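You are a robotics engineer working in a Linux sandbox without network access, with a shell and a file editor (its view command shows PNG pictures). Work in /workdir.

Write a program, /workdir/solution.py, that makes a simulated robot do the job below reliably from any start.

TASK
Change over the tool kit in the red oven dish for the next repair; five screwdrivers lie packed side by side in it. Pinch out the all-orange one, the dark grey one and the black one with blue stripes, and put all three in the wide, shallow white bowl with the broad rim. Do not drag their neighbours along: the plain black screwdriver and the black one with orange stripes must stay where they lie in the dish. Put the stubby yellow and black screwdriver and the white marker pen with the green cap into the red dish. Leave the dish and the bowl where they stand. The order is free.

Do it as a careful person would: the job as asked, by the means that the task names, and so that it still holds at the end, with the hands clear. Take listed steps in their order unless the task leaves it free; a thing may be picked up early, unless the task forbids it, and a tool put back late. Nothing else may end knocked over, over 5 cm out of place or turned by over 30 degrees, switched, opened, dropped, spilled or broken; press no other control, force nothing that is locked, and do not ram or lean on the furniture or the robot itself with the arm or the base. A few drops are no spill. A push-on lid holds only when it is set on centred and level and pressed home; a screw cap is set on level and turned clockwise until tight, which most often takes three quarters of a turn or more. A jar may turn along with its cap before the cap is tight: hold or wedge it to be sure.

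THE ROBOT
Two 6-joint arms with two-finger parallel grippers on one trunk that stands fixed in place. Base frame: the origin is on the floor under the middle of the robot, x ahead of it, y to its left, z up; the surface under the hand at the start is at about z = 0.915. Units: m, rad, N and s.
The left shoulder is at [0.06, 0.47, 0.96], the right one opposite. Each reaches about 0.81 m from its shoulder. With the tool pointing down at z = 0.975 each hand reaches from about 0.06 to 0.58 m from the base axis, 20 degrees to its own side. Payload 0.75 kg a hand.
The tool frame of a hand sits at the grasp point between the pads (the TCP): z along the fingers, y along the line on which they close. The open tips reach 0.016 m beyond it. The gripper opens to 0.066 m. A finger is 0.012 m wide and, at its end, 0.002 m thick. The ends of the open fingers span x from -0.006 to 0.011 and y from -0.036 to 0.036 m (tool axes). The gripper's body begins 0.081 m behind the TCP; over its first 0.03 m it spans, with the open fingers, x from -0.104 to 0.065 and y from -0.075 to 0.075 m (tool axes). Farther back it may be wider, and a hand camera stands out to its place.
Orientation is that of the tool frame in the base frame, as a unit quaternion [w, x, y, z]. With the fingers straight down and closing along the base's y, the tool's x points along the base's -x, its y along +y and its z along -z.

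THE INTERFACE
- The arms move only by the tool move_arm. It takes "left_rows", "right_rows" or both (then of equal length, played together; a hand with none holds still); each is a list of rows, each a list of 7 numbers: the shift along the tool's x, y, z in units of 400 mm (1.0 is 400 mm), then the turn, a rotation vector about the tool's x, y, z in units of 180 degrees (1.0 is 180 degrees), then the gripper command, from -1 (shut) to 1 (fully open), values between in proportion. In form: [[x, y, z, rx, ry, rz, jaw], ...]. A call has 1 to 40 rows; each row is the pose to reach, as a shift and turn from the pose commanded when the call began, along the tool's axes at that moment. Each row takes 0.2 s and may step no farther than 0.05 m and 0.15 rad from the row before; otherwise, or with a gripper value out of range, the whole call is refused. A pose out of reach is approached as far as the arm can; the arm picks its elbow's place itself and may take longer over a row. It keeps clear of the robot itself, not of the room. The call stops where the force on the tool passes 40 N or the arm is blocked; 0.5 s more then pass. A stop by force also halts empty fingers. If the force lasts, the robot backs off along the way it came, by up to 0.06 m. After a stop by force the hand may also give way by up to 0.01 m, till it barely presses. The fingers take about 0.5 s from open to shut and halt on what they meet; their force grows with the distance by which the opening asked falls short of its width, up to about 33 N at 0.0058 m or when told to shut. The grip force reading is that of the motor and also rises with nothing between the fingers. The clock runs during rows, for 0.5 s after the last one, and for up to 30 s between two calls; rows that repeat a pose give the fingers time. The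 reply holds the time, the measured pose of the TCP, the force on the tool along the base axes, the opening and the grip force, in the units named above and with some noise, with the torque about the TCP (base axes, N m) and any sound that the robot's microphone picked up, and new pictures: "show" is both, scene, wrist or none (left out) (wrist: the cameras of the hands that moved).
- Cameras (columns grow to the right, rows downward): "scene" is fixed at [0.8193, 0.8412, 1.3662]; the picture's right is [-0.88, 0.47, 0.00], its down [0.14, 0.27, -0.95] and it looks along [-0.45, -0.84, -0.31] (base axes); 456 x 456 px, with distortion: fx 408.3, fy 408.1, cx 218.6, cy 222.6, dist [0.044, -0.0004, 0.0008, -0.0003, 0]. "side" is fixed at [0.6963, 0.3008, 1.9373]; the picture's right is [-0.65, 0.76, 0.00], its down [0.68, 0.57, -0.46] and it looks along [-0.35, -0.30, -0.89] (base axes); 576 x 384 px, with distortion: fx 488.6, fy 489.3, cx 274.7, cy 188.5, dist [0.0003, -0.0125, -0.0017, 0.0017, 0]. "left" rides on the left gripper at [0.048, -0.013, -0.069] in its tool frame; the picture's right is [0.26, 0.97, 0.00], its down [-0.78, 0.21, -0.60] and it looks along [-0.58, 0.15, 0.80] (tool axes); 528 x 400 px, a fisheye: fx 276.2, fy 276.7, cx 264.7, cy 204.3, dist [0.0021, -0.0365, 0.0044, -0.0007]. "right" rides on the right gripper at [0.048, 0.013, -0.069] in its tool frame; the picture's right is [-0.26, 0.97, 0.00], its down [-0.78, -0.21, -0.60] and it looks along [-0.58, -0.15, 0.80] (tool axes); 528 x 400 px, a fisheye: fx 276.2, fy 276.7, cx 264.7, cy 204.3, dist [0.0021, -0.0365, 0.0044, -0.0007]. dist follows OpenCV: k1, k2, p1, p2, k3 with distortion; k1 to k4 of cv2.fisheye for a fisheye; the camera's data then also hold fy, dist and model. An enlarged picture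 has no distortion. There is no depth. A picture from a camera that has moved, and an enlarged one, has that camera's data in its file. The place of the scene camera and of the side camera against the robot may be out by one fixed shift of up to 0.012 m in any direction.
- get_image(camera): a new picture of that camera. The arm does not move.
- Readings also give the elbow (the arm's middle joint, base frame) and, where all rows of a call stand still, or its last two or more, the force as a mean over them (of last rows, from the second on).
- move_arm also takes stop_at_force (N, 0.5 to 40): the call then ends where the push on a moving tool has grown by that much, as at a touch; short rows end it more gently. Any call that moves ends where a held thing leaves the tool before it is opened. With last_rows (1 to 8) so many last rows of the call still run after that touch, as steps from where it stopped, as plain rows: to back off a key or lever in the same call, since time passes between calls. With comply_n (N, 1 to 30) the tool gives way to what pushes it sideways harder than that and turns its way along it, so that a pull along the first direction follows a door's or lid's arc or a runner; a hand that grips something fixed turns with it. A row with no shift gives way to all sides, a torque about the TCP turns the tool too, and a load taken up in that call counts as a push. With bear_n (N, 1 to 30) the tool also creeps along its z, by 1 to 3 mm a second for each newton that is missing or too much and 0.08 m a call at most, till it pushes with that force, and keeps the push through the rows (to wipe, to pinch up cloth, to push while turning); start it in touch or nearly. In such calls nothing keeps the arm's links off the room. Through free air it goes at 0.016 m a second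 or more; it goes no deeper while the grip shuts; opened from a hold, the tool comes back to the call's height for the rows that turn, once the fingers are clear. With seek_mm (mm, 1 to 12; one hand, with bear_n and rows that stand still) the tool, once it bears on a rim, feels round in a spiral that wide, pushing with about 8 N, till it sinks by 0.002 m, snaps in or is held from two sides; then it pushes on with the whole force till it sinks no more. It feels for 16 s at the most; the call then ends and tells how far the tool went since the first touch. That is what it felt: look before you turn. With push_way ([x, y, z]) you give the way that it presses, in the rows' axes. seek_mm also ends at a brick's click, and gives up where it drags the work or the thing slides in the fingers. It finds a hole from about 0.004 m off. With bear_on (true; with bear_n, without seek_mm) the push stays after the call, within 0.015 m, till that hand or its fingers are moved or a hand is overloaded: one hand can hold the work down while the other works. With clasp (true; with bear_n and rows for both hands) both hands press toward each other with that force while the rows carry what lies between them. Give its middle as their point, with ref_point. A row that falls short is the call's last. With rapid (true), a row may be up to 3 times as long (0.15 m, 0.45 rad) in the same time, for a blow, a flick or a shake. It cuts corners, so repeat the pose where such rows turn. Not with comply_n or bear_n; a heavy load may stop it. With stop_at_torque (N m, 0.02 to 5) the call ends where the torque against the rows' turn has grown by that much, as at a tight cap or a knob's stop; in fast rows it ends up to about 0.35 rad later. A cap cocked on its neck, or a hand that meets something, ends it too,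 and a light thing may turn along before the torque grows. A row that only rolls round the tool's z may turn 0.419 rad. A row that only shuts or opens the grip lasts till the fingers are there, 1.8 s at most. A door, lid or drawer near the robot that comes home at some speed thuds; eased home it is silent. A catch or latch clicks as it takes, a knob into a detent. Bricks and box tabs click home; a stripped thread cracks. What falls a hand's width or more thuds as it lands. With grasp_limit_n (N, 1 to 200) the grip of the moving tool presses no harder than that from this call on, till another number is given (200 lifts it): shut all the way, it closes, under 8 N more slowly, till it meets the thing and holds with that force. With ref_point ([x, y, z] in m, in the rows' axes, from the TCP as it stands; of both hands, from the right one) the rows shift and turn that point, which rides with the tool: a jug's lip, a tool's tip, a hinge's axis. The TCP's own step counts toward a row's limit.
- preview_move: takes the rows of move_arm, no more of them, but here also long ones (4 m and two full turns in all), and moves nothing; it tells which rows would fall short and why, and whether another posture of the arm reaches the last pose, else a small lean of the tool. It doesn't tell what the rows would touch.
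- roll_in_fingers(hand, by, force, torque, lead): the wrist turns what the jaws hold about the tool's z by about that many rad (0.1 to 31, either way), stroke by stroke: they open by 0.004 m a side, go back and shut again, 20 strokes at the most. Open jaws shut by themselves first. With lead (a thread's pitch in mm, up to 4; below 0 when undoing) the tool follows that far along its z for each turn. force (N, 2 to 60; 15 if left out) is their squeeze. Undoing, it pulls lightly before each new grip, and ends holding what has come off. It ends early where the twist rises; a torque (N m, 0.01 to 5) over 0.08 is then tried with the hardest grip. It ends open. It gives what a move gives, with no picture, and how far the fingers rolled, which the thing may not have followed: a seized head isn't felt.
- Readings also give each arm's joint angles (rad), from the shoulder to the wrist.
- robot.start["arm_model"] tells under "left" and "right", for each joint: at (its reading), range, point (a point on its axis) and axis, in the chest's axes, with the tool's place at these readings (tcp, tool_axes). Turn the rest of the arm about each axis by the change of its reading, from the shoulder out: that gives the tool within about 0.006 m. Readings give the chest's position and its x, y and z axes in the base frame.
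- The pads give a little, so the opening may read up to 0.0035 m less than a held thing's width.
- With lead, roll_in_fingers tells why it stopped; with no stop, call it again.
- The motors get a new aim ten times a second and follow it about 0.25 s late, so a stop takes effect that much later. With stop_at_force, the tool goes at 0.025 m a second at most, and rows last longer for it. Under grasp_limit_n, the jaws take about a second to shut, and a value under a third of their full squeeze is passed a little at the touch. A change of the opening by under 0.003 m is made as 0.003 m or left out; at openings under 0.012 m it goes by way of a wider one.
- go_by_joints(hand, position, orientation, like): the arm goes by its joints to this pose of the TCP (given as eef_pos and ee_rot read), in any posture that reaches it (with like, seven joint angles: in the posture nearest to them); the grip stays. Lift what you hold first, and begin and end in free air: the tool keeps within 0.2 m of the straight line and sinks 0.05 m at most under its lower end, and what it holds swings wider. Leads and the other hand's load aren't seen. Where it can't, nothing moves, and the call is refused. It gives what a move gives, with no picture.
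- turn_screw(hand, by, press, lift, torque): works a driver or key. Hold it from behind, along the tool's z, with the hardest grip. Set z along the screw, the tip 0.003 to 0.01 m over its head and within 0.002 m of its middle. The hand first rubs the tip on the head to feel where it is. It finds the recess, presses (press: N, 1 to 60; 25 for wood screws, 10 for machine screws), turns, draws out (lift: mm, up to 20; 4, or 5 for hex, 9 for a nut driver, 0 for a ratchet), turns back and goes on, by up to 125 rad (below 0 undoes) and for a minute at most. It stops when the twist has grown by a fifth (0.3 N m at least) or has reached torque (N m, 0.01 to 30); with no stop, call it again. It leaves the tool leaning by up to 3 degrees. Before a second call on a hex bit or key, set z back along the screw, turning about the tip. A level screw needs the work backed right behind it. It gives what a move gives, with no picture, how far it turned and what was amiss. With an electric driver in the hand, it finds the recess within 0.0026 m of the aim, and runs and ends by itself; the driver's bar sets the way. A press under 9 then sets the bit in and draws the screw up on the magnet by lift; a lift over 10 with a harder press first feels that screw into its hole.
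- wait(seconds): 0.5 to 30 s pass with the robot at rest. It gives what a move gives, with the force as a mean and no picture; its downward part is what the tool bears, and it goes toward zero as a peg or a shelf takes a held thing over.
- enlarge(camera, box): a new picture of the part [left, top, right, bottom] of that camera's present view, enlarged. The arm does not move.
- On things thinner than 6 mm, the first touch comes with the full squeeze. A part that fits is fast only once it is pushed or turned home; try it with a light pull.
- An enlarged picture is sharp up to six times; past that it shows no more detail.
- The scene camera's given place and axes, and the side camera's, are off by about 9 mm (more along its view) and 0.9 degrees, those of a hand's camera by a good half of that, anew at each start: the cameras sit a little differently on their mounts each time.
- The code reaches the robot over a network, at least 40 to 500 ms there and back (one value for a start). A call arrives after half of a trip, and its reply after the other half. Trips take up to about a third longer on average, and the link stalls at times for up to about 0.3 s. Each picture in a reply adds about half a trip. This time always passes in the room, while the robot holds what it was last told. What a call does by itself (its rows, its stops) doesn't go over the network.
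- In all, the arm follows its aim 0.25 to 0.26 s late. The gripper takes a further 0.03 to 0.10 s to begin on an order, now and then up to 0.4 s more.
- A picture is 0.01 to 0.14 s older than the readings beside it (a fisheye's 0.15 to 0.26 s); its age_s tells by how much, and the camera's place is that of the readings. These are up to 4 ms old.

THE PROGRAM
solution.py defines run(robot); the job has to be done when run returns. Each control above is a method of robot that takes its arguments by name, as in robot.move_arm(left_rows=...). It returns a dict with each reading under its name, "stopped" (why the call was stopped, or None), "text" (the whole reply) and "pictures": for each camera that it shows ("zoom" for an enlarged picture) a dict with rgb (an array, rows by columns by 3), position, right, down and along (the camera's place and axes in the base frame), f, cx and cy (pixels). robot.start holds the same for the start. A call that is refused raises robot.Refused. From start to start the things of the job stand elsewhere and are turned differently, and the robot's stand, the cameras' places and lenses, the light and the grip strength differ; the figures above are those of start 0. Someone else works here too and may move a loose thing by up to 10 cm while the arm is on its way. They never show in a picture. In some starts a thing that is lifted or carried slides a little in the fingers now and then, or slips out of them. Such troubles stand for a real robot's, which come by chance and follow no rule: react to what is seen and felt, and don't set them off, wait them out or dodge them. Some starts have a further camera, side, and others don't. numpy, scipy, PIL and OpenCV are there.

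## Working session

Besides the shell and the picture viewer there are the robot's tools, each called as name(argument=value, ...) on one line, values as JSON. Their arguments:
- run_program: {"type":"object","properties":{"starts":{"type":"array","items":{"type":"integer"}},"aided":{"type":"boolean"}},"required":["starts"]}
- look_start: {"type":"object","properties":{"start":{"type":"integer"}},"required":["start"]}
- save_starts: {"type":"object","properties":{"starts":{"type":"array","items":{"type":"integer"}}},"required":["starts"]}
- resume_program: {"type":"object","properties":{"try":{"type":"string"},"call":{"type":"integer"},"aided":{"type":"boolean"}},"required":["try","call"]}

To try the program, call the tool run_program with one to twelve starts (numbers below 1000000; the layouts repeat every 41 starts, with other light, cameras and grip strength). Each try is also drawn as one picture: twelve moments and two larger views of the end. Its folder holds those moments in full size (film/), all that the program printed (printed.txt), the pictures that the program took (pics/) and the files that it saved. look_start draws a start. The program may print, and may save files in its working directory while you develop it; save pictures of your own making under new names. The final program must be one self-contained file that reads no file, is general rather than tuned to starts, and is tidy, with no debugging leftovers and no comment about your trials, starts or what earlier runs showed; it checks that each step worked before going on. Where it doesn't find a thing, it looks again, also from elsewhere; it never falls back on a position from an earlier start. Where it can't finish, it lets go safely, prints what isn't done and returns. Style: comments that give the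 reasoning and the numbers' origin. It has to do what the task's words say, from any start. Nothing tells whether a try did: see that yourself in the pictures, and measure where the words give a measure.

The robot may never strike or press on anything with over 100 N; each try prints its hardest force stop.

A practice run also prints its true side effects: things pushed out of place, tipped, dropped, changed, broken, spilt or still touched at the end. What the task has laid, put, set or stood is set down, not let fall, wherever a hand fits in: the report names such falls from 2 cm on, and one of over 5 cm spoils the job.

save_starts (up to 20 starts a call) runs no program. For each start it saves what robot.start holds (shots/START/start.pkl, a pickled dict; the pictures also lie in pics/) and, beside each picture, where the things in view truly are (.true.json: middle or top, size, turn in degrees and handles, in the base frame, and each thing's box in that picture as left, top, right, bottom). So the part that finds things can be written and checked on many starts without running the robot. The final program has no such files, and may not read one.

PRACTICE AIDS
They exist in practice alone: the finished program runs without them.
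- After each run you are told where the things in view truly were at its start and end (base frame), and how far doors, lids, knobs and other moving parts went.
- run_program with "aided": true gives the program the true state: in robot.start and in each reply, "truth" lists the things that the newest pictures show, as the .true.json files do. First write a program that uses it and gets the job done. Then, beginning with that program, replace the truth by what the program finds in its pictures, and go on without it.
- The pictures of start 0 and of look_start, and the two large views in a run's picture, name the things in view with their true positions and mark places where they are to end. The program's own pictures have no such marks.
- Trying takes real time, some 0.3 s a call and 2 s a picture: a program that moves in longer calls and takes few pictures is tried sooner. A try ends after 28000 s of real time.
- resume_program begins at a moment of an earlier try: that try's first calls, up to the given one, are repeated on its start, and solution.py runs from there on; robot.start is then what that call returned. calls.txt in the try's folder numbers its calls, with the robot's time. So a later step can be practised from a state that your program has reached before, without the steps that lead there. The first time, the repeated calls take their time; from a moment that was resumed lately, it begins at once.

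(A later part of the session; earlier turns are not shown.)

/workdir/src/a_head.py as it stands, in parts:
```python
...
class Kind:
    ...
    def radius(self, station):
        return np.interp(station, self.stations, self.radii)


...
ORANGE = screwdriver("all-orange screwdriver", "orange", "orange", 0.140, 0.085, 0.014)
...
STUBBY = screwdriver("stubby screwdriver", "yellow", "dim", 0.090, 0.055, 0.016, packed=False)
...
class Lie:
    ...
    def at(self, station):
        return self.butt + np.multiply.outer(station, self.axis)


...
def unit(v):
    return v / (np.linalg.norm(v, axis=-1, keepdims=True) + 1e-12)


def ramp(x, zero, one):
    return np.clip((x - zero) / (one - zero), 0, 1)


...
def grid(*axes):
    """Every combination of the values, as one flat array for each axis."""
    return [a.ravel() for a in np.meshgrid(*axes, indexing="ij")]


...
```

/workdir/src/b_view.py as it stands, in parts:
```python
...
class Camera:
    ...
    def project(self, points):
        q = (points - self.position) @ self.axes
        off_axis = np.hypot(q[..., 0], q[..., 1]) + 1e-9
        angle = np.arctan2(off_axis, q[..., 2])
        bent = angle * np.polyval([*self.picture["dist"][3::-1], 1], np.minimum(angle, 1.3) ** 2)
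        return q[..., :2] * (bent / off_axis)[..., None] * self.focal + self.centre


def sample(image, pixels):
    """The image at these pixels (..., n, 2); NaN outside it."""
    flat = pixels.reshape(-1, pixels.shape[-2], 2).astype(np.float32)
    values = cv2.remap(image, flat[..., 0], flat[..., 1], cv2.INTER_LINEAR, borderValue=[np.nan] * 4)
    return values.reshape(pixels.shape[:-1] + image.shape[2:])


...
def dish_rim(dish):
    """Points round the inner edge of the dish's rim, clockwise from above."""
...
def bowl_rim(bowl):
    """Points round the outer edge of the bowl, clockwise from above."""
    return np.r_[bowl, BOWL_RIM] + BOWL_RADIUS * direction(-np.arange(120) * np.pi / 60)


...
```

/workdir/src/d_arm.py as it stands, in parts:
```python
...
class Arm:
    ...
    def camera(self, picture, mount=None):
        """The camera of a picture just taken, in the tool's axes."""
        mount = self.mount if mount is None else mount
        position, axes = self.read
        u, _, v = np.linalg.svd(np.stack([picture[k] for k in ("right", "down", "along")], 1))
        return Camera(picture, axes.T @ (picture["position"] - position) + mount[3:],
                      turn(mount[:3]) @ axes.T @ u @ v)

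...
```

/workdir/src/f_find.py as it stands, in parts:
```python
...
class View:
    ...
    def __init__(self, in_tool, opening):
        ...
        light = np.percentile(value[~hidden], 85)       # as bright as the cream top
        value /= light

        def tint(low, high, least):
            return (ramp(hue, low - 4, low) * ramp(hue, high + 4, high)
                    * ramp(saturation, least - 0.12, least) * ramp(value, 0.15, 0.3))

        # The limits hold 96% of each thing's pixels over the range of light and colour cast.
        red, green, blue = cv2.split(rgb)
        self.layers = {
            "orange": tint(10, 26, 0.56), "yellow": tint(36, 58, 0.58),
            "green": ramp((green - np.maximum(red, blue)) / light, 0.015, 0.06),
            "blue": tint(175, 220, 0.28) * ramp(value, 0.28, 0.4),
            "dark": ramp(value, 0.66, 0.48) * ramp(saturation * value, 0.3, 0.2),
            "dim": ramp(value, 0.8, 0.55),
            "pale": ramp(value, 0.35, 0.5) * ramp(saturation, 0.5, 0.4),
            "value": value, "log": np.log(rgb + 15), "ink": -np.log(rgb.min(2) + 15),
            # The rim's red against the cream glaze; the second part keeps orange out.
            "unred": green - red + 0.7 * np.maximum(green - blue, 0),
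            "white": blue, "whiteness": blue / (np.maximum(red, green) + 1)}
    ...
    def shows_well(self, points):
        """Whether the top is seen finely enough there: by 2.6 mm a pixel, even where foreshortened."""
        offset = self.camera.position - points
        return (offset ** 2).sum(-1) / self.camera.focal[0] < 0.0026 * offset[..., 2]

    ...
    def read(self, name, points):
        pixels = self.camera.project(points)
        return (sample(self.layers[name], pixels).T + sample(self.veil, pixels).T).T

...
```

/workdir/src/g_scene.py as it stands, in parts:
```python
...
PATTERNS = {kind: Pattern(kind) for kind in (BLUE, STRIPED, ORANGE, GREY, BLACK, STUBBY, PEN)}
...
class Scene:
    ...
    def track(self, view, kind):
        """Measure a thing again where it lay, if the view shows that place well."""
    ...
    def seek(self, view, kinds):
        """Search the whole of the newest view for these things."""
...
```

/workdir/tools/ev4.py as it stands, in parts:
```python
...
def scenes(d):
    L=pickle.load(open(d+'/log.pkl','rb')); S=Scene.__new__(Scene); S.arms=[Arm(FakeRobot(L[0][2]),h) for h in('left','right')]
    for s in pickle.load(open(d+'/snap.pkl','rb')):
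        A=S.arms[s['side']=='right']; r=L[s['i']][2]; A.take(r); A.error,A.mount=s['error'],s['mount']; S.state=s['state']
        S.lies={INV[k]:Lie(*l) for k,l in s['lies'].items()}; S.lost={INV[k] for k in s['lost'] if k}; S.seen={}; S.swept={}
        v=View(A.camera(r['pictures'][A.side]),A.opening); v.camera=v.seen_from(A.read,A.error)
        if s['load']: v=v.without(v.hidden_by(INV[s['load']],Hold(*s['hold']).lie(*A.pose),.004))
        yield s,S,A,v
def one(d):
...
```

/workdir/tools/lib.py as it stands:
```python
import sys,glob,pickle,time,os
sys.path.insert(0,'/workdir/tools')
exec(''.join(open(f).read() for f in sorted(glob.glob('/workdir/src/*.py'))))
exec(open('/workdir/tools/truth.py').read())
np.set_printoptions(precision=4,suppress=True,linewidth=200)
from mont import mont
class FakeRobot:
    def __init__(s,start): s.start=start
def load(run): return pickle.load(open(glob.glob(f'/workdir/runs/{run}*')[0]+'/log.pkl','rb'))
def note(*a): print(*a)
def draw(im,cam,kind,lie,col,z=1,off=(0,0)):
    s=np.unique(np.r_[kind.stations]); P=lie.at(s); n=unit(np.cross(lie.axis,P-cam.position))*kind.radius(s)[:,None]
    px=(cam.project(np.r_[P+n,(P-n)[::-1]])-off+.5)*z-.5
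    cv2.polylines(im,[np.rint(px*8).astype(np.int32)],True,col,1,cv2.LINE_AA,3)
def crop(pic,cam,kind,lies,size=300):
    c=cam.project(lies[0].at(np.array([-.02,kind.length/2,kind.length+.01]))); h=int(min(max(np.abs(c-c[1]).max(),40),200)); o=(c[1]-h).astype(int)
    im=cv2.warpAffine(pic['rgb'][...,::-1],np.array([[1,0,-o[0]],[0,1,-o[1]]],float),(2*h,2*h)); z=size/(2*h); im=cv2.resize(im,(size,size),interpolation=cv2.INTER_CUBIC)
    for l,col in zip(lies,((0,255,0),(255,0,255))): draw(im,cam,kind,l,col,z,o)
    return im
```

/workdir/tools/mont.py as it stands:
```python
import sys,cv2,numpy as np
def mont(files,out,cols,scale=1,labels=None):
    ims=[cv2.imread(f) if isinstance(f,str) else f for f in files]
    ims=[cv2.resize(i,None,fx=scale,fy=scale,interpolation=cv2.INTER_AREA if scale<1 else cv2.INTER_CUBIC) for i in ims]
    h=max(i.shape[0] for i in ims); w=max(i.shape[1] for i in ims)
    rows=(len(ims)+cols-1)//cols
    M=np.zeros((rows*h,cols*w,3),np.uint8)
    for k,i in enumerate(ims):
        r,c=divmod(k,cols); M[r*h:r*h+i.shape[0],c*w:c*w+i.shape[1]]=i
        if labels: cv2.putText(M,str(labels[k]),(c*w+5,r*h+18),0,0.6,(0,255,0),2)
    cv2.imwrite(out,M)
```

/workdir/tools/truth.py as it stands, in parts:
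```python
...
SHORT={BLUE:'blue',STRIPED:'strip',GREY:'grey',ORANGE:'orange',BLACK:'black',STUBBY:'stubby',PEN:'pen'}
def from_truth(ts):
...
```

```bash
cd /workdir && ls tools && python tools/rep.py 017 && sed -n 1,200p runs/017_start49/notes.txt | cut -c1-170 | head -70
```

```text
band.py
base.py
bowlpics.py
build.sh
calls.py
cam.py
cap.py
devlog.py
e1.py
e2.py
e3.py
ev1.py
ev1v.py
ev2.py
ev2v.py
ev3.py
ev3v.py
ev4.py
fing.py
inh2.py
inhand.py
kin.py
lag.py
lib.py
mkdata.py
mont.py
n.sh
plan_test.py
rep.py
replay.py
rim.py
s2.py
show.py
summ.py
t1.py
t2.py
t3.py
truth.py
watch.py
017_start47 137 looks 35 <blue r8> <grey r6> 39:r[3 -2 7] <orange r5> 63:bowl[-2 -1 0 1] <stubby r0> <pen l2> 106:!marker pen is not seen where it was <pen l2>
017_start49 180 looks 50 <blue r8> <grey r6> <orange r9> 55:!all-orange screwdriver is not seen where it <orange r9> 63:!all-orange screwdriver is not seen where it <orange r10> 69:!all-orange screwdriver is not seen where it <orange r10> 77:!all-orange screwdriver is not seen where it <orange r9> 83:!all-orange screwdriver is not seen where it <stubby r5> 96:!stubby screwdriver is not seen where it was <stubby r6> <pen l1> <orange r9> 146:!all-orange screwdriver is not seen where it <orange r9>
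017_start51 132 looks 29 <blue r6> <grey r5> <orange r5> <stubby r5> <pen l1> 109:STOP move_arm stopped in row 1 (left hand): the force on
017_start53 121 looks 27 <blue r8> <grey r5> 42:bowl[0 -3 3 -3] 43:bowl[0 -1 -3 -1] <orange r5> <stubby r0> <pen l2>
017_start54 133 looks 31 <blue r8> 15:inhand 3.437 [8.9 0. -8.9] <grey r6> <orange r7> 62:r[2 -1 5] <stubby r12> <pen l1>
017_start56 128 looks 27 <blue r12> 18:r[0 3 5] <grey r6> 43:bowl[-2 0 0 1] <orange r4> 64:r[-1 0 -8] 65:bowl[-2 -1 0 2] <stubby r1> <pen l1> 106:g[0 0 5]
017_start57 126 looks 28 <blue r8> <grey r6> 40:r[1 -1 -5] <orange r21> 58:inhand 3.437 [10.1 -0. -1. ] <stubby r6> <pen l2>
017_start58 136 looks 31 <blue r11> 14:HELD[0 5 -9] <grey r6> <orange r4> 63:HELD[6 17 -8] <stubby r3> 88:HELD[-15 -6 -3] <pen l1> 121:inhand 1.145 [-6.1 0. 0.9]
  0 look l z=1.160 err=[ 24 -58   2   0   0   5] lost=['orange', 'strip', 'stubby', 'grey', 'blue', 'pen', 'black'] bowl[-2  1]
  0 seek l z=1.160 err=[ 24 -58   2   0   0   5] lost=['orange', 'strip', 'stubby', 'grey', 'blue', 'black'] bowl[-2  1] pen 0.83[-2 -3  0]
  0 look r z=1.162 err=[-16 -30  -1   0   2  -3] lost=['orange', 'strip', 'stubby', 'grey', 'blue', 'black'] bowl[0 1]
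  0 seek r z=1.162 err=[-16 -30  -1   0   2  -3] lost=['orange', 'strip', 'stubby', 'grey', 'blue', 'black'] bowl[0 1]
  3 look r z=1.133 err=[-46 -15 -15  -1   5  -1] lost=['orange', 'strip', 'stubby', 'grey', 'blue', 'black'] bowl[-1  0]
  3 seek r z=1.133 err=[-46 -15 -15  -1   5  -1] lost=['orange', 'stubby'] bowl[-1  0] blue 0.82[ 0  4 -5] strip 0.78[ 1  2 -2] grey 0.58[ 0  2 -3] black 0.57[ 1  1 -4]
  5 look r z=1.136 err=[-49 -14 -16  -1   5  -1] lost=['orange', 'stubby'] bowl[-1  0] blue 0.71[ 1  4 -4] strip 0.70[ 0  2 -2] grey 0.53[ 1  2 -3] black 0.58[ 1  1 -4]
  5 seek r z=1.136 err=[-49 -14 -16  -1   5  -1] lost=['orange', 'stubby'] bowl[-1  0] blue 0.71[ 1  4 -4] strip 0.70[ 0  2 -2] grey 0.53[ 1  2 -3] black 0.58[ 1  1 -4]
  7 look r z=1.192 err=[-48 -13 -14  -1   7   0] lost=['orange', 'stubby'] bowl[-1 -1] blue 0.67[ 1  4 -4] strip 0.69[ 1  2 -2] grey 0.61[ 1  2 -4] black 0.58[ 1  1 -3]
  7 seek r z=1.192 err=[-48 -13 -14  -1   7   0] lost=['stubby'] bowl[-1 -1] blue 0.67[ 1  4 -4] strip 0.69[ 1  2 -2] grey 0.61[ 1  2 -4] black 0.58[ 1  1 -3] orange 0.68
  7 == plan blue right 8.1129 [-0.97  0.   -0.26] [0.116 0.    0.041] [ 0.19  0.33 -0.92] [1.07 0.98]
 10 look r z=1.048 err=[-50 -20   6  -1   3  -4] lost=['stubby'] bowl[-1 -1] blue 0.57[ 2 -1 -5] strip 0.75[ 0  0 -3] orange 0.47[ 1 -2 -2] grey 0.55[ 3 -2 -4] black 0.72
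 10 seek r z=1.048 err=[-50 -20   6  -1   3  -4] lost=['stubby'] bowl[-1 -1] blue 0.60[ 0 -1 -5] strip 0.75[ 0  0 -3] orange 0.47[ 1 -2 -2] grey 0.55[ 3 -2 -4] black 0.72
 10 again True 2.6306 [-3.5  3.5 -0.8]
 13 look r z=0.976 err=[-50 -20   6  -1   3  -4] lost=['stubby'] bowl[-1 -1] blue 0.37[-2  0 -3] strip 0.41[-2  0 -2] orange 0.45[-2 -2 -2] grey 0.47[-1 -1 -3]
 13 again True 1.3938 [-0.9  1.6  1.3]
 14 at grasp [ 1.  -0.3 -1.1]
 15 shut 0.0043 0.0052 33.0000
 17 release 12.1815 [ 0.6278 -0.1436  0.9701] [ 0.54  0.08 -0.84] [0.56 1.08]
 19 look r z=1.126 err=[-48 -10  -5  -1   2  -3] lost=['stubby'] bowl[-1 -2] strip 0.61[1 0 0] orange 0.35[0 0 0] grey 0.48[ 1 -1 -2] HELD[ 0  1 -4] slope -3 tilt 50
 19 inhand 0.6006 0.0000 [0. 0. 0.]
 19 release 11.7123 [ 0.6278 -0.1435  0.9701] [ 0.54  0.08 -0.84] [0.59 1.05]
 22 at release [ 0.2 -1.4  0.5]
 28 look r z=1.076 err=[-53 -13   0  -2   4  -5] lost=['stubby'] bowl[-2 -1] blue 0.55[-3 -7  6]
 28 seek r z=1.076 err=[-53 -13   0  -2   4  -5] lost=['stubby'] bowl[-2 -1] blue 0.89[-2  0 -1]
 28 == plan grey right 6.3589 [-0.97  0.   -0.26] [0.111 0.    0.04 ] [-0.    0.36 -0.93] [1.26 1.06]
 31 look r z=1.056 err=[-51 -20  11   0   4  -5] lost=['stubby'] bowl[-1 -1] strip 0.78[0 0 1] orange 0.66[0 0 0] grey 0.60[ 1  0 -2] black 0.69[ 3 -2 -3]
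 31 seek r z=1.056 err=[-51 -20  11   0   4  -5] lost=['stubby'] bowl[-1 -1] strip 0.78[0 0 1] orange 0.66[0 0 0] grey 0.63[ 2  0 -3] black 0.69[ 3 -2 -3]
 31 again True 6.3819 [-0.3 -0.2 -1. ]
 35 look r z=0.975 err=[-43 -16  16  -1   4  -4] lost=['stubby'] bowl[-1 -1] strip 0.31[-3  1  1] orange 0.47[-3  0 -1] grey 0.41[ 0  0 -1] black 0.48[-4 -1 -1]
 35 again True 1.0571 [0.7 1.7 1.9]
 36 at grasp [0.3 1.6 1.5]
 37 shut 0.0040 0.0052 33.2000
 39 release 15.7243 [ 0.6125 -0.1283  0.9694] [ 0.52  0.14 -0.85] [0.64 1.03]
 41 look r z=1.111 err=[-42 -11   5   0   2  -3] lost=['stubby', 'orange'] bowl[-1 -2] strip 0.85[-1 -1 -1] HELD[ 2  0 -1] slope 2 tilt 58
 41 inhand 0.4112 -2.8648 [-1.   0.   7.7]
 41 release 15.0424 [ 0.6115 -0.129   0.971 ] [ 0.52  0.19 -0.83] [0.72 0.95]
 44 at release [ 3.2 -3.   1.3]
 50 look r z=1.077 err=[-52 -12   4  -1   5  -5] lost=['stubby', 'orange', 'grey'] bowl[-2 -2] blue 0.78[-2 -3  0]
 50 seek r z=1.077 err=[-52 -12   4  -1   5  -5] lost=['stubby', 'orange'] bowl[-2 -2] blue 0.78[-2 -3  0] grey 0.57[-1 -8  5]
 52 look r z=1.151 err=[-52 -25  10   3   7  -2] lost=['stubby'] bowl[-1 -2] strip 0.91[1 0 1] orange 0.78[2 0 0] black 0.66[ 0  1 -2]
 52 seek r z=1.151 err=[-52 -25  10   3   7  -2] lost=['stubby'] bowl[-1 -2] strip 0.91[1 0 1] orange 0.78[2 0 0] black 0.66[ 0  1 -2]
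 52 == plan orange right 8.6358 [-0.94  0.   -0.34] [0.099 0.    0.046] [-0.01  0.41 -0.91] [1.44 0.97]
 55 look r z=1.048 err=[-45 -17  21   2   7  -4] lost=['stubby', 'orange'] bowl[-1 -2] strip 0.64[-6  0  0] black 0.68[-1 -2 -2]
 55 seek r z=1.048 err=[-45 -17  21   2   7  -4] lost=['stubby', 'orange'] bowl[-1 -2] strip 0.64[-6  0  0] black 0.68[-1 -2 -2]
 55 SETBACK the all-orange screwdriver is not seen where it was
 58 look r z=1.141 err=[-52 -28  10   2   7  -4] lost=['stubby', 'orange'] bowl[-1 -1] strip 0.85[3 0 1] black 0.62[ 1  1 -2]
 58 seek r z=1.141 err=[-52 -28  10   2   7  -4] lost=['stubby', 'orange'] bowl[-1 -1] strip 0.85[3 0 1] black 0.62[ 1  1 -2]
 60 look r z=1.192 err=[-53 -26   9   2   8  -3] lost=['stubby'] bowl[-1 -1] strip 0.89[2 0 0] orange 0.76[3 0 0] black 0.54[ 2  1 -1]
 60 seek r z=1.192 err=[-53 -26   9   2   8  -3] lost=['stubby'] bowl[-1 -1] strip 0.89[2 0 0] orange 0.76[3 0 0] black 0.54[ 2  1 -1]
 60 == plan orange right 8.6358 [-0.94  0.   -0.34] [0.099 0.    0.046] [-0.    0.41 -0.91] [1.44 0.96]
 63 look r z=1.048 err=[-45 -18  22   1   8  -5] lost=['stubby', 'orange'] bowl[-1 -1] strip 0.61[-4  1  0] black 0.57[-1 -4 -2]
 63 seek r z=1.048 err=[-45 -18  22   1   8  -5] lost=['stubby', 'orange'] bowl[-1 -1] strip 0.61[-4  1  0] black 0.57[-1 -4 -2]
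 63 SETBACK the all-orange screwdriver is not seen where it was
 66 look r z=1.143 err=[-50 -27  12   2   7  -2] lost=['stubby'] bowl[-1 -1] strip 0.94[2 1 0] orange 0.88[2 1 0] black 0.65[ 1  2 -2]
 66 seek r z=1.143 err=[-50 -27  12   2   7  -2] lost=['stubby'] bowl[-1 -1] strip 0.94[2 1 0] orange 0.88[2 1 0] black 0.65[ 1  2 -2]
 66 == plan orange right 9.6930 [-0.94  0.   -0.34] [0.099 0.    0.046] [-0.01  0.41 -0.91] [1.43 0.97]
 69 look r z=1.049 err=[-43 -19  21   1   7  -5] lost=['stubby', 'orange'] bowl[-1 -1] strip 0.62[-4  1  0] black 0.68[-1 -2 -2]
 69 seek r z=1.049 err=[-43 -19  21   1   7  -5] lost=['stubby', 'orange'] bowl[-1 -1] strip 0.62[-4  1  0] black 0.68[-1 -2 -2]
 69 SETBACK the all-orange screwdriver is not seen where it was
 72 look r z=1.143 err=[-51 -27  11   2   7  -3] lost=['stubby', 'orange'] bowl[-1 -1] strip 0.88[2 1 0] black 0.63[ 0  2 -2]
 72 seek r z=1.143 err=[-51 -27  11   2   7  -3] lost=['stubby', 'orange'] bowl[-1 -1] strip 0.88[2 1 0] black 0.63[ 0  2 -2]
 74 look r z=1.191 err=[-54 -26   9   2   8  -2] lost=['stubby'] bowl[-1 -1] strip 0.85[1 0 0] orange 0.81[2 0 0] black 0.52[ 1  1 -2]
 74 seek r z=1.191 err=[-54 -26   9   2   8  -2] lost=['stubby'] bowl[-1 -1] strip 0.85[1 0 0] orange 0.81[2 0 0] black 0.52[ 1  1 -2]
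 74 == plan orange right 9.6930 [-0.94  0.   -0.34] [0.099 0.    0.046] [-0.01  0.41 -0.91] [1.44 0.97]
 77 look r z=1.047 err=[-45 -18  22   1   8  -5] lost=['stubby', 'orange'] bowl[-1 -1] strip 0.64[-5  0  0] black 0.63[-3 -2 -2]
 77 seek r z=1.047 err=[-45 -18  22   1   8  -5] lost=['stubby', 'orange'] bowl[-1 -1] strip 0.64[-5  0  0] black 0.63[-3 -2 -2]
 77 SETBACK the all-orange screwdriver is not seen where it was
 80 look r z=1.141 err=[-49 -28  13   2   6  -3] lost=['stubby'] bowl[-1 -1] strip 0.94[2 1 0] orange 0.88[1 0 0] black 0.65[ 1  2 -1]
 80 seek r z=1.141 err=[-49 -28  13   2   6  -3] lost=['stubby'] bowl[-1 -1] strip 0.94[2 1 0] orange 0.88[1 0 0] black 0.65[ 1  2 -1]
```

```bash
cd /workdir && cat tools/show.py && python tools/show.py 017_start49 3,55,60,96 2 && grep -n "stubby" runs/017_start49/notes.txt | sed -n 50,70p | cut -c1-200
```

```text
import sys,pickle; sys.path.insert(0,'tools')
from mont import mont
run=sys.argv[1]; L=pickle.load(open(f'runs/{run}/log.pkl','rb'))
ids=[int(x) for x in sys.argv[2].split(',')] if len(sys.argv)>2 and sys.argv[2]!='all' else [i for i,l in enumerate(L) if l[2].get('pictures')]
ims=[];lab=[]
for i in ids:
    for c,p in L[i][2]['pictures'].items():
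        if i==0 and c!='right': continue
        ims.append(p['rgb'][...,::-1].copy()); lab.append(f'{i} {c}')
mont(ims,'view/a.png',int(sys.argv[3]) if len(sys.argv)>3 else 3,float(sys.argv[4]) if len(sys.argv)>4 else 1,lab)
78: 88 seek r z=1.173 err=[-35  -4  17   4   4  -7] lost=['stubby'] bowl[-1 -1] strip 0.88[1 1 0] orange 0.48[5 1 0]
79: 91 look l z=1.160 err=[ 47 -60  25  -1  -2   2] lost=['stubby'] bowl[-1 -1] strip 0.55[1 3 0]
80: 91 seek l z=1.160 err=[ 47 -60  25  -1  -2   2] lost=['stubby'] bowl[-1 -1] strip 0.55[1 3 0]
81: 94 look r z=1.194 err=[-45  -4  14   3   4   0] lost=['stubby'] bowl[-1 -1]
82: 94 seek r z=1.194 err=[-45  -4  14   3   4   0] lost=[] bowl[-1 -1] stubby 0.75[-4 -2 -2]
83: 94 == plan stubby right 5.0120 [ 0.94 -0.    0.34] [-0.016  0.    -0.   ] [ 0.29 -0.01 -0.96] [0.65 1.27]
84: 96 look r z=1.039 err=[-47   4  21   0   5  -1] lost=['stubby'] bowl[-1 -1] grey 0.62[ 0 -1  1]
85: 96 seek r z=1.039 err=[-47   4  21   0   5  -1] lost=['stubby'] bowl[-1 -1] grey 0.62[ 0 -1  1]
86: 96 SETBACK the stubby screwdriver is not seen where it was
87: 98 look r z=1.124 err=[-38  -2  15   0   4  -5] lost=[] bowl[-1 -1] grey 0.53[ 2 -2  1] stubby 0.96[-3 -1 -2]
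88: 98 == plan stubby right 5.7069 [ 0.91 -0.    0.42] [-0.015  0.    -0.002] [ 0.34 -0.1  -0.94] [0.62 1.28]
89:100 look r z=1.054 err=[-50   0  18   0   7  -3] lost=[] bowl[ 0 -1] blue 0.66[-2 -2 -1] grey 0.65[ 1 -2  1] stubby 0.88[-4  1 -3]
90:100 seek r z=1.054 err=[-50   0  18   0   7  -3] lost=[] bowl[ 0 -1] blue 0.66[-2 -2 -1] grey 0.65[ 1 -2  1] stubby 0.88[-4  1 -3]
92:103 look r z=0.976 err=[-50   1  17   0   7  -2] lost=[] bowl[ 0 -1] stubby 0.81[-5  1 -3]
101:118 look r z=1.121 err=[-48 -15  11   2   5  -1] lost=[] bowl[-1 -1] strip 0.86[2 0 0] orange 0.69[2 0 0] grey 0.40[  8 -11   1] black 0.58[ 5 -4 -1] stubby 0.79[-2  1 -1]
102:118 seek r z=1.121 err=[-48 -15  11   2   5  -1] lost=[] bowl[-1 -1] strip 0.86[2 0 0] orange 0.69[2 0 0] grey 0.40[  8 -11   1] black 0.58[ 5 -4 -1] stubby 0.80[-2  1 -1]
112:130 look l z=1.059 err=[ -2 -62 -14  -3  -5   3] lost=[] bowl[-1  0] stubby 0.70[-1  2 -1] HELD[-2  2 -3] slope 13 tilt 15
116:138 look l z=1.080 err=[ 19 -62  -6  -2  -2   3] lost=[] bowl[0 0] strip 0.88[1 0 0] orange 0.69[1 0 0] black 0.53[ 2  0 -1] stubby 0.71[-1  1  0] pen 0.53[ 2  3 -2]
117:138 seek l z=1.080 err=[ 19 -62  -6  -2  -2   3] lost=[] bowl[0 0] strip 0.88[1 0 0] orange 0.69[1 0 0] black 0.53[ 2  0 -1] stubby 0.71[-1  1  0] pen 0.55[-4 -1 21]
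118:141 look r z=1.133 err=[-50 -16  10   2   6  -1] lost=[] bowl[0 0] strip 0.84[2 1 0] orange 0.82[0 1 0] grey 0.46[ -1 -18   4] black 0.53[-2 -1 -1] stubby 0.83[-3  1  0] pen 0.42[12 -2 14]
121:146 look r z=1.048 err=[-44 -17  22   1   4  -5] lost=['orange'] bowl[-1 -1] strip 0.63[-4  1  0] black 0.67[ 2 -2 -2] stubby 0.77[-2  1 -1]
```

View /workdir/view/a.png

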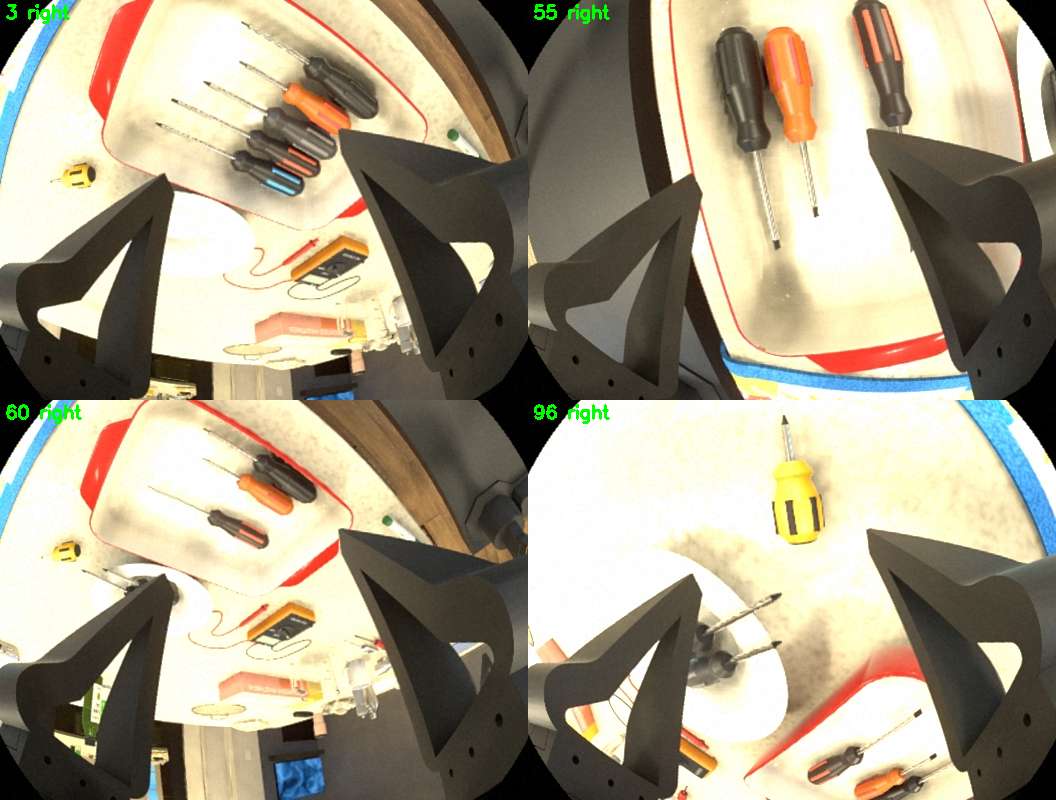

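```bash
cd /workdir && cat tools/cap.py tools/replay.py tools/ev4.py; echo ------; cat tools/ev3.py; nproc
```

```text
# re-run each logged try's own solution.py against its logged replies, capturing the inputs of track/in_fingers
import sys,glob,pickle,os,copy
import numpy as np, cv2
from multiprocessing import Pool
cv2.setNumThreads(1)
def one(d):
    L=pickle.load(open(d+'/log.pkl','rb'))
    import types; M=types.ModuleType('sol'); sys.modules['sol']=M; exec(open(d+'/solution.py').read(),M.__dict__)
    class R:
        start=L[0][2]; Refused=KeyError; i=0
        def move_arm(s,**kw): s.i+=1; return L[s.i][2]
    r=R(); out=[]; T={}; st=M.Scene.study
    def study(S,arm,pic):
        before={M.SHORT[k]:(l.butt.copy(),l.axis.copy()) for k,l in S.lies.items()}; s0=S.state.copy(); lost={M.SHORT.get(k) for k in S.lost}
        tr=M.Scene.track; snap={}
        def track(S_,view,kind):
            if not snap: snap.update({M.SHORT[k]:(l.butt.copy(),l.axis.copy()) for k,l in S.lies.items()})
            tr(S_,view,kind)
        M.Scene.track=track; v=st(S,arm,pic); M.Scene.track=tr
        T.update({t['name']:t for t in arm.reply['truth']})
        out.append(dict(i=r.i,side=arm.side,error=arm.error.copy(),mount=arm.mount.copy(),state=S.state.copy(),lies=snap,lost=lost,load=M.SHORT.get(arm.load),hold=arm.load and (arm.hold.axes,arm.hold.butt,arm.hold.width),truth=dict(T),now={t['name'] for t in arm.reply['truth']}))
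        return v
    M.Scene.study=study
    try: M._run(r)
    except Exception as e: print(d,repr(e))
    pickle.dump(out,open(d+'/snap.pkl','wb')); return d,r.i,len(L)-1
with Pool(2) as p: print(p.map(one,[os.path.dirname(f) for pre in sys.argv[1:] for f in sorted(glob.glob(f'runs/{pre}*/log.pkl'))]))
# replay the pictures of logged runs through the Scene; compare with truth relative to the dish
exec(open('/workdir/tools/lib.py').read())
from multiprocessing import Pool
cv2.setNumThreads(1)
def one(f):
    L=pickle.load(open(f,'rb')); t0=time.time(); S=Scene(FakeRobot(L[0][2])); T={}; out=[f]
    def rep(i,h):
        d,b,Lt=from_truth(T.values()); s=f'{i:3d} {h[0]} lost={[SHORT.get(k,k.name[:5]) for k in S.lost]}'
        if d is not None and S.place_of(DISH) is not None:
            s+=' dish %s'%np.round((S.dish-d)*1e3).astype(int)
            dd=S.dish.copy(); dd[2]=d[2]+wrap(2*(dd[2]-d[2]))/2
            if b is not None and S.place_of(BOWL) is not None: s+=' bowl %s'%np.round((in_dish_axes(dd,S.bowl)-in_dish_axes(d,b))*1e3).astype(int)
            for k,l in S.lies.items():
                if k in Lt: s+=' %s %d'%(SHORT[k],1e3*np.linalg.norm(in_dish_axes(dd,l.at(k.length/2))-in_dish_axes(d,Lt[k].at(k.length/2))))
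        out.append(s)
    for i,(m,kw,r) in enumerate(L):
        if not r.get('pictures'): continue
        T.update({t['name']:t for t in r['truth']})
        if i==0: rep(0,'-'); continue
        for a in S.arms:
            if a.side in r['pictures']:
                a.take(r); v=S.study(a,r['pictures'][a.side]); S.seek(v,set(S.lost)); rep(i,a.side)
    out.append('t %.1f'%(time.time()-t0)); return out
with Pool(2) as p:
    for o in p.map(one,sorted(glob.glob(f'/workdir/runs/{sys.argv[1]}*/log.pkl'))):
        print('\n'.join(o if len(sys.argv)>2 else o[:4]+o[-2:]))
exec(open('/workdir/tools/lib.py').read())
from multiprocessing import Pool
cv2.setNumThreads(1)
INV={v:k for k,v in SHORT.items()}
def scenes(d):
    L=pickle.load(open(d+'/log.pkl','rb')); S=Scene.__new__(Scene); S.arms=[Arm(FakeRobot(L[0][2]),h) for h in('left','right')]
    for s in pickle.load(open(d+'/snap.pkl','rb')):
        A=S.arms[s['side']=='right']; r=L[s['i']][2]; A.take(r); A.error,A.mount=s['error'],s['mount']; S.state=s['state']
        S.lies={INV[k]:Lie(*l) for k,l in s['lies'].items()}; S.lost={INV[k] for k in s['lost'] if k}; S.seen={}; S.swept={}
        v=View(A.camera(r['pictures'][A.side]),A.opening); v.camera=v.seen_from(A.read,A.error)
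        if s['load']: v=v.without(v.hidden_by(INV[s['load']],Hold(*s['hold']).lie(*A.pose),.004))
        yield s,S,A,v
def one(d):
    out=[]
    for s,S,A,v in scenes(d):
        dt,b,Lt=from_truth(s['truth'].values()); dd=S.dish.copy(); dd[2]=dt[2]+wrap(2*(dd[2]-dt[2]))/2
        for k,lie in S.lies.items():
            if k not in Lt or k in S.lost or S.vessel_at(S.place_of(k)) is BOWL: continue
            P=PATTERNS[k]; z=v.beside(S.dish,S.vessel_at(S.place_of(k)) is DISH); al=S.without_others(z,k)
            if not v.shows_well(lie.at(P.middle)) or P.evidence(al,lie.butt[None],lie.axis[None])[1][:2].min()<.45: continue
            def rest(l):
                b_,a_=P.resting(al,S.dish,S.bowl,l.at([P.middle]),heading_of(l.axis[None])); return Lie(b_[0],a_[0])
            def err(l):
                p,q=l.at(k.length/2),Lt[k].at(k.length/2); e=in_dish_axes(dd,p)-in_dish_axes(dt,q); h=heading_of(Lt[k].axis)-dt[2]
                return np.r_[e@[np.cos(h),np.sin(h)],e@[-np.sin(h),np.cos(h)],(p-q)[2],np.degrees(wrap(heading_of(l.axis)-dd[2]-h))/1e3]*1e3
            a=P.refine(al,lie,.003)
            if np.abs(err(a)[:2]).max()>15: continue
            c=P.refine(al,rest(lie),.0015); e=P.refine(al,rest(a),.001)
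            out.append((SHORT[k],A.read[0][2],[err(x) for x in(a,c,e,rest(a))],[P.judge(z,al,x,False) for x in (a,c,e,rest(a))]))
    return out
if __name__=='__main__':
  with Pool(2) as p: R=sum(p.map(one,[os.path.dirname(f) for f in sorted(glob.glob('runs/016*/snap.pkl'))]),[])
  for grp,names in (('row',('blue','grey','orange','black','strip')),('stubby',('stubby',)),('pen',('pen',))):
    for nm,lo,hi in(('near',0,1),('hover',1,1.06),('far',1.06,2)):
        E=np.array([r[2] for r in R if r[0] in names and lo<r[1]<hi]); J=np.array([r[3] for r in R if r[0] in names and lo<r[1]<hi])
        if len(E): print(f'{grp:6s} {nm:5s} {len(E):3d}',' | '.join(' '.join('%4.1f/%.1f'%(m,s) for m,s in zip(E[:,j].mean(0),E[:,j].std(0)))+' j%.2f'%J[:,j].mean() for j in range(4)))
------
# tracking accuracy from a perturbed true pose, with the neighbours hidden, over all logged pictures
exec(open('/workdir/tools/lib.py').read())
D=pickle.load(open('/tmp/data.pkl','rb')); K={v:k for k,v in SHORT.items()}
from multiprocessing import Pool
cv2.setNumThreads(1)
def one(j):
    d=D[j]; out=[]; rng=np.random.default_rng(j)
    v=View(Camera(d['pic'],*d['tool']),d['opening']); v.camera=Camera(d['pic'],*d['cam'])
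    S=Scene.__new__(Scene); S.state=np.r_[np.zeros(12),d['dish'],d['bowl']]; T={}
    for n,t in d['truth'].items():
        k=K[n]; h=np.radians(t['yaw']); c=np.array(t['centre'])
        if c[2]>.945 or np.linalg.norm(c[:2]-d['bowl'])<.12: continue
        sl=np.radians(-3 if k not in TO_DISH else 0); a=direction(h,sl); l=Lie(c-direction(h)*k.length/2,a); l.butt[2]+=.002*(sl<0); T[k]=l
    for k,l in T.items():
        for mode in(0,1):
            S.lost=set(); S.seen={}; S.lies={o:Lie(m.butt+np.r_[rng.normal(0,.0015,2),0],m.axis) for o,m in T.items()} if mode else {}
            S.lies[k]=Lie(l.butt+np.r_[np.random.default_rng(j).normal(0,.003,2),0],l.axis)
            S.track(v,k)
            if k in S.seen or k in S.lost:
                e=S.lies[k]; st=k.grips[0][0]; o=e.at(st)-l.at(st); sight=v.camera.position-l.at(st)
                out.append((j,list(SHORT).index(k),mode,S.seen.get(k,0),o@l.axis,o@np.cross(UP,l.axis),o[2],wrap(heading_of(e.axis)-heading_of(l.axis)),np.linalg.norm(sight),np.degrees(np.arcsin(unit(sight)[2]))))
    return out
ids=[j for j,d in enumerate(D) if d['grip']<10 and d['sd'][:3].max()<.02 and j%int(sys.argv[1])==0]
with Pool(2) as p: R=np.array(sum(p.map(one,ids,4),[]))
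np.save('/tmp/R3.npy',R)
for mode in(0,1):
  for name,kk in(('long',R[:,1]<5),('stubby',R[:,1]==5),('pen',R[:,1]==6)):
    for lab,m in(('near steep',(R[:,8]<.22)&(R[:,9]>35)),('near flat',(R[:,8]<.22)&(R[:,9]<=35)),('far',R[:,8]>=.22)):
        r=R[m&kk&(R[:,2]==mode)]; ok=r[r[:,3]>0]
        if len(ok): print(mode,name,lab,len(r),'lost',len(r)-len(ok),'score %.2f'%np.median(ok[:,3]),'med',np.round(np.median(ok[:,4:7],0)*1e3,1),'p90',np.round(np.percentile(np.abs(ok[:,4:7]),90,0)*1e3,1),'max',np.round(np.abs(ok[:,4:7]).max(0)*1e3),'deg %.1f'%np.degrees(np.percentile(np.abs(ok[:,7]),90)))
2
```

```bash
cd /workdir && python tools/cap.py 017 && cat > /tmp/col.py <<'EOF'
exec(open('/workdir/tools/ev4.py').read().split("def one(d)")[0])
# colour statistics of orange / yellow handles by how burnt they are
from collections import defaultdict
acc=defaultdict(list)
for d in sorted(glob.glob('runs/01[67]*/snap.pkl')):
    d=os.path.dirname(d)
    for s,S,A,v in scenes(d):
        for k in (ORANGE,STUBBY):
            if k not in S.lies: continue
            lie=S.lies[k]; P=PATTERNS[k]
            if not v.shows_well(lie.at(P.middle)) or np.linalg.norm(lie.at(P.middle)-v.camera.position)>.25: continue
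            dt,b,Lt=from_truth(s['truth'].values())
            if k not in Lt or np.linalg.norm((Lt[k].at(k.length/2)-lie.at(k.length/2))[:2])>.012: continue
            st,ac=grid(np.linspace(.6,.9,8)*k.stations[5],np.linspace(-.5,.5,5))
            aside=unit(np.cross(lie.axis,lie.at(P.middle)-v.camera.position))
            pts=lie.at(st)+np.outer(ac*k.radius(st),aside)
            px=v.camera.project(pts); ok=np.isfinite(sample(v.veil,px))
            if ok.mean()<.9: continue
            rgb=sample(v.in_tool.picture['rgb'].astype(np.float32),px)[ok]
            acc[SHORT[k]].append(rgb)
for k,l in acc.items():
    rgb=np.concatenate(l); h,s,val=cv2.cvtColor(rgb[None],cv2.COLOR_RGB2HSV)[0].T
    for lo,hi in((0,150),(150,200),(200,235),(235,248),(248,256)):
        m=(rgb[:,0]>=lo)&(rgb[:,0]<hi)&(s>.3)
        if m.sum(): print(k,lo,hi,m.sum(),'hue',np.percentile(h[m],[2,10,50,90,98]).round(),'sat',np.percentile(s[m],[2,10,50,90]).round(2))
EOF
python /tmp/col.py
```

```text
[('runs/017_start47', 136, 136), ('runs/017_start49', 179, 179), ('runs/017_start51', 131, 131), ('runs/017_start53', 120, 120), ('runs/017_start54', 132, 132), ('runs/017_start56', 127, 127), ('runs/017_start57', 125, 125), ('runs/017_start58', 135, 135)]
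orange 0 150 519 hue [20. 22. 24. 25. 29.] sat [0.4  0.72 0.85 0.89]
orange 150 200 1156 hue [19. 21. 23. 24. 25.] sat [0.63 0.69 0.78 0.85]
orange 200 235 1259 hue [20. 21. 23. 24. 25.] sat [0.58 0.66 0.76 0.81]
orange 235 248 164 hue [20. 22. 23. 25. 26.] sat [0.51 0.57 0.73 0.79]
orange 248 256 437 hue [23. 26. 30. 36. 41.] sat [0.4  0.55 0.67 0.75]
stubby 0 150 122 hue [31. 37. 41. 43. 44.] sat [0.4  0.66 0.8  0.86]
stubby 150 200 544 hue [38. 39. 41. 43. 43.] sat [0.59 0.75 0.82 0.88]
stubby 200 235 643 hue [37. 39. 41. 44. 46.] sat [0.67 0.73 0.81 0.87]
stubby 235 248 188 hue [39. 40. 43. 45. 46.] sat [0.64 0.71 0.78 0.84]
stubby 248 256 255 hue [43. 44. 56. 60. 60.] sat [0.45 0.5  0.65 0.79]
```

```bash
cd /workdir && python - <<'EOF'
import re
p='src/f_find.py'; s=open(p).read()
s=s.replace('''        red, green, blue = cv2.split(rgb)
        self.layers = {
            "orange": tint(10, 26, 0.56), "yellow": tint(36, 58, 0.58),
''','''        # Where the red is burnt out, paint looks paler and more yellow.
        red, green, blue = cv2.split(rgb)
        burnt = ramp(red, 240, 252)
        self.layers = {
            "orange": tint(10, 26 + 16 * burnt, 0.56 - 0.08 * burnt),
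            "yellow": tint(36, 58 + 4 * burnt, 0.58 - 0.12 * burnt),
''')
open(p,'w').write(s)
EOF
cat > /tmp/tr.py <<'EOF'
exec(open('/workdir/tools/ev4.py').read().split("def one(d)")[0])
d='runs/017_start49'
for s,S,A,v in scenes(d):
    S.taken=[]; S.told_apart=True
    if s['i'] in (3,5,55,63,69,96,146,52,60,94):
        for k in (ORANGE,STUBBY):
            if k in S.lies: S.track(v,k)
        a={SHORT[k]:round(x,2) for k,x in S.seen.items()}
        S.seen={}; S.seek(v,{ORANGE,STUBBY})
        print(s['i'],a,{SHORT[k]:round(x,2) for k,x in S.seen.items()})
EOF
python /tmp/tr.py; sed -n '/^ *58 /,/^ *92 /p' runs/017_start58/notes.txt | cut -c1-220
```

```text
3 {} {'orange': np.float64(0.63), 'stubby': np.float64(0.79)}
5 {} {'orange': np.float64(0.65), 'stubby': np.float64(0.73)}
52 {'orange': np.float64(0.87)} {'orange': np.float64(0.86), 'stubby': np.float64(0.73)}
55 {'orange': np.float64(0.83)} {'orange': np.float64(0.84)}
60 {'orange': np.float64(0.84)} {'orange': np.float64(0.84)}
63 {'orange': np.float64(0.74)} {'orange': np.float64(0.73)}
69 {'orange': np.float64(0.76)} {'orange': np.float64(0.77)}
94 {} {'stubby': np.float64(0.76)}
96 {'stubby': np.float64(0.89)} {'stubby': np.float64(0.9)}
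146 {'orange': np.float64(0.85), 'stubby': np.float64(0.86)} {'orange': np.float64(0.87), 'stubby': np.float64(0.86)}
```

```bash
cd /workdir && awk '$1>=55 && $1<=97' runs/017_start58/notes.txt | cut -c1-220; python tools/show.py 017_start58 63,88 2
```

```text
 56 at grasp [-1.7  1.2 -0.6]
 57 shut 0.0040 0.0052 33.4000
 59 release 19.8679 [ 0.6049 -0.1097  0.9721] [ 0.58  0.04 -0.81] [0.59 1.1 ]
 63 look r z=1.100 err=[ -3 -42 -27   3   6   0] lost=['pen'] bowl[-2 -1] HELD[ 6 17 -8] slope -37 tilt 37
 63 inhand 0.6132 -1.1459 [-2.6  0.   1.4]
 63 release 19.8505 [ 0.6059 -0.1081  0.9722] [ 0.59  0.06 -0.8 ] [0.61 1.07]
 68 at release [0.  0.1 1. ]
 74 look r z=1.071 err=[  6 -63 -28   2   6   4] lost=['pen', 'orange'] bowl[-3 -1] blue 0.80[-2  0 -2] grey 0.33[ 1 -1  1] stubby 0.89[-5 -2 -2]
 74 seek r z=1.071 err=[  6 -63 -28   2   6   4] lost=['pen'] bowl[-3 -1] blue 0.80[-2  0 -2] grey 0.33[ 1 -1  1] stubby 0.89[-5 -2 -2] orange 0.52[-4  1 -2]
 74 == plan stubby right 2.5484 [ 0.71 -0.    0.71] [-0.011  0.    -0.008] [ 0.61 -0.04 -0.79] [0.75 0.89]
 77 look r z=1.050 err=[  8 -60  -2  -1  10   3] lost=['pen'] bowl[-3 -1] blue 0.45[-4 -2 -1] stubby 0.96[-5 -1 -3]
 77 seek r z=1.050 err=[  8 -60  -2  -1  10   3] lost=['pen'] bowl[-3 -1] blue 0.45[-4 -2 -1] stubby 0.96[-5 -1 -3]
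 77 again True 2.7571 [ 1.3 -1.3 -0.6]
 80 look r z=0.968 err=[  6 -56   0  -2  11   4] lost=['pen'] bowl[-3 -1] stubby 0.94[-6 -2 -3]
 80 again True 3.6022 [-0.4 -0.3 -0.5]
 81 at grasp [-1.5  2.2 -1.2]
 82 shut 0.0270 0.0320 32.6000
 84 release 0.4000 [ 0.4218 -0.154   0.9409] [-0.    0.63 -0.78] [1.54 0.98]
 88 look r z=1.071 err=[-29 -62 -32  -3  14  -5] lost=['pen'] bowl[-3 -1] black 0.41[-10  -1  -1] HELD[-15  -6  -3] slope -8 tilt 1
 88 inhand 0.7015 0.0000 [0. 0. 0.]
 88 release 0.4009 [ 0.4218 -0.154   0.9409] [-0.    0.63 -0.78] [1.53 1.02]
 91 at release [0.3 0.5 0.7]
 97 look r z=1.116 err=[  4 -65 -34   2   8   4] lost=['pen'] bowl[-1  1] strip 0.97[1 1 0] orange 0.41[-4  7 -2] black 0.78[-1  1 -3] stubby 0.92[-3  1  0]
 97 seek r z=1.116 err=[  4 -65 -34   2   8   4] lost=['pen'] bowl[-1  1] strip 0.97[1 1 0] orange 0.41[-4  7 -2] black 0.78[-1  1 -3] stubby 0.96[ 0  1 -1]
```

View /workdir/view/a.png

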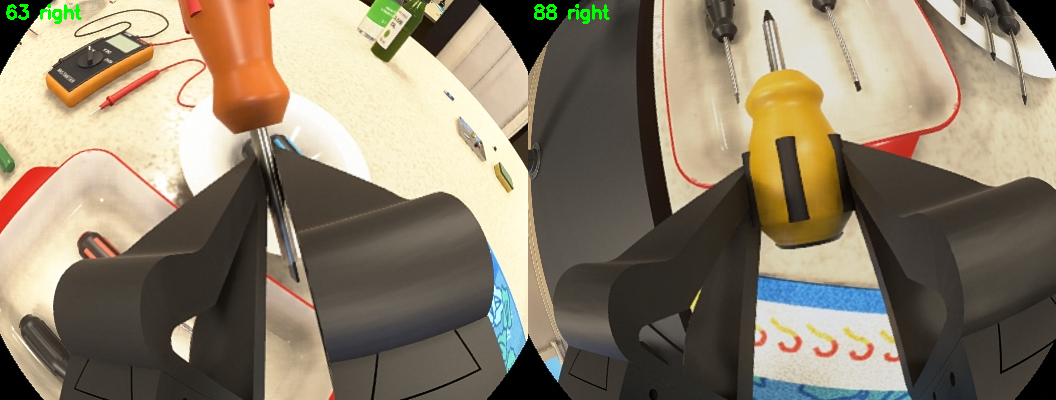

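```bash
cd /workdir && cat > /tmp/rim.py <<'EOF'
exec(open('/workdir/tools/ev4.py').read().split("def one(d)")[0])
d='runs/'+sys.argv[1]; ims=[]
for s,S,A,v in scenes(d):
    if s['i'] in eval(sys.argv[2]):
        im=v.in_tool.picture['rgb'][...,::-1].copy(); im[np.isnan(v.veil)]//=3
        im=cv2.resize(im,None,fx=1.5,fy=1.5)
        for ring in (dish_rim(S.dish),bowl_rim(S.bowl)):
            for p in v.camera.project(ring): cv2.circle(im,tuple(np.rint((p+.5)*1.5-.5).astype(int)),1,(0,200,0),-1)
        ims.append(im)
cv2.imwrite('view/a.png',np.hstack(ims))
EOF
python /tmp/rim.py 017_start58 "(63,88)"; grep -h HELD runs/01[67]*/notes.txt | grep " look " | sed 's/.*HELD\[\([^]]*\)\].*/\1/' | python -c "
import sys,numpy as np
a=np.array([l.split() for l in sys.stdin],float); print(len(a),a.mean(0),a.std(0)); print(np.sort(np.linalg.norm(a[:,:2],axis=1))[-12:].round()); print(np.sort(a[:,2]))"
```

```text
70 [ 0.08571429  1.44285714 -1.88571429] [3.55263627 2.84673103 3.59977324]
[ 5.  5.  6.  6.  7.  7.  7.  7.  7.  9. 16. 18.]
[-10.  -9.  -9.  -8.  -7.  -6.  -6.  -6.  -6.  -5.  -5.  -5.  -5.  -4.
  -4.  -4.  -4.  -4.  -4.  -4.  -3.  -3.  -3.  -3.  -3.  -3.  -3.  -3.
  -3.  -3.  -3.  -3.  -2.  -2.  -2.  -2.  -2.  -2.  -2.  -2.  -1.  -1.
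  -1.  -1.  -1.  -1.  -1.  -1.  -1.  -1.   0.   0.   0.   0.   0.   0.
   0.   1.   1.   1.   1.   2.   2.   2.   3.   3.   4.   5.  10.  10.]
```

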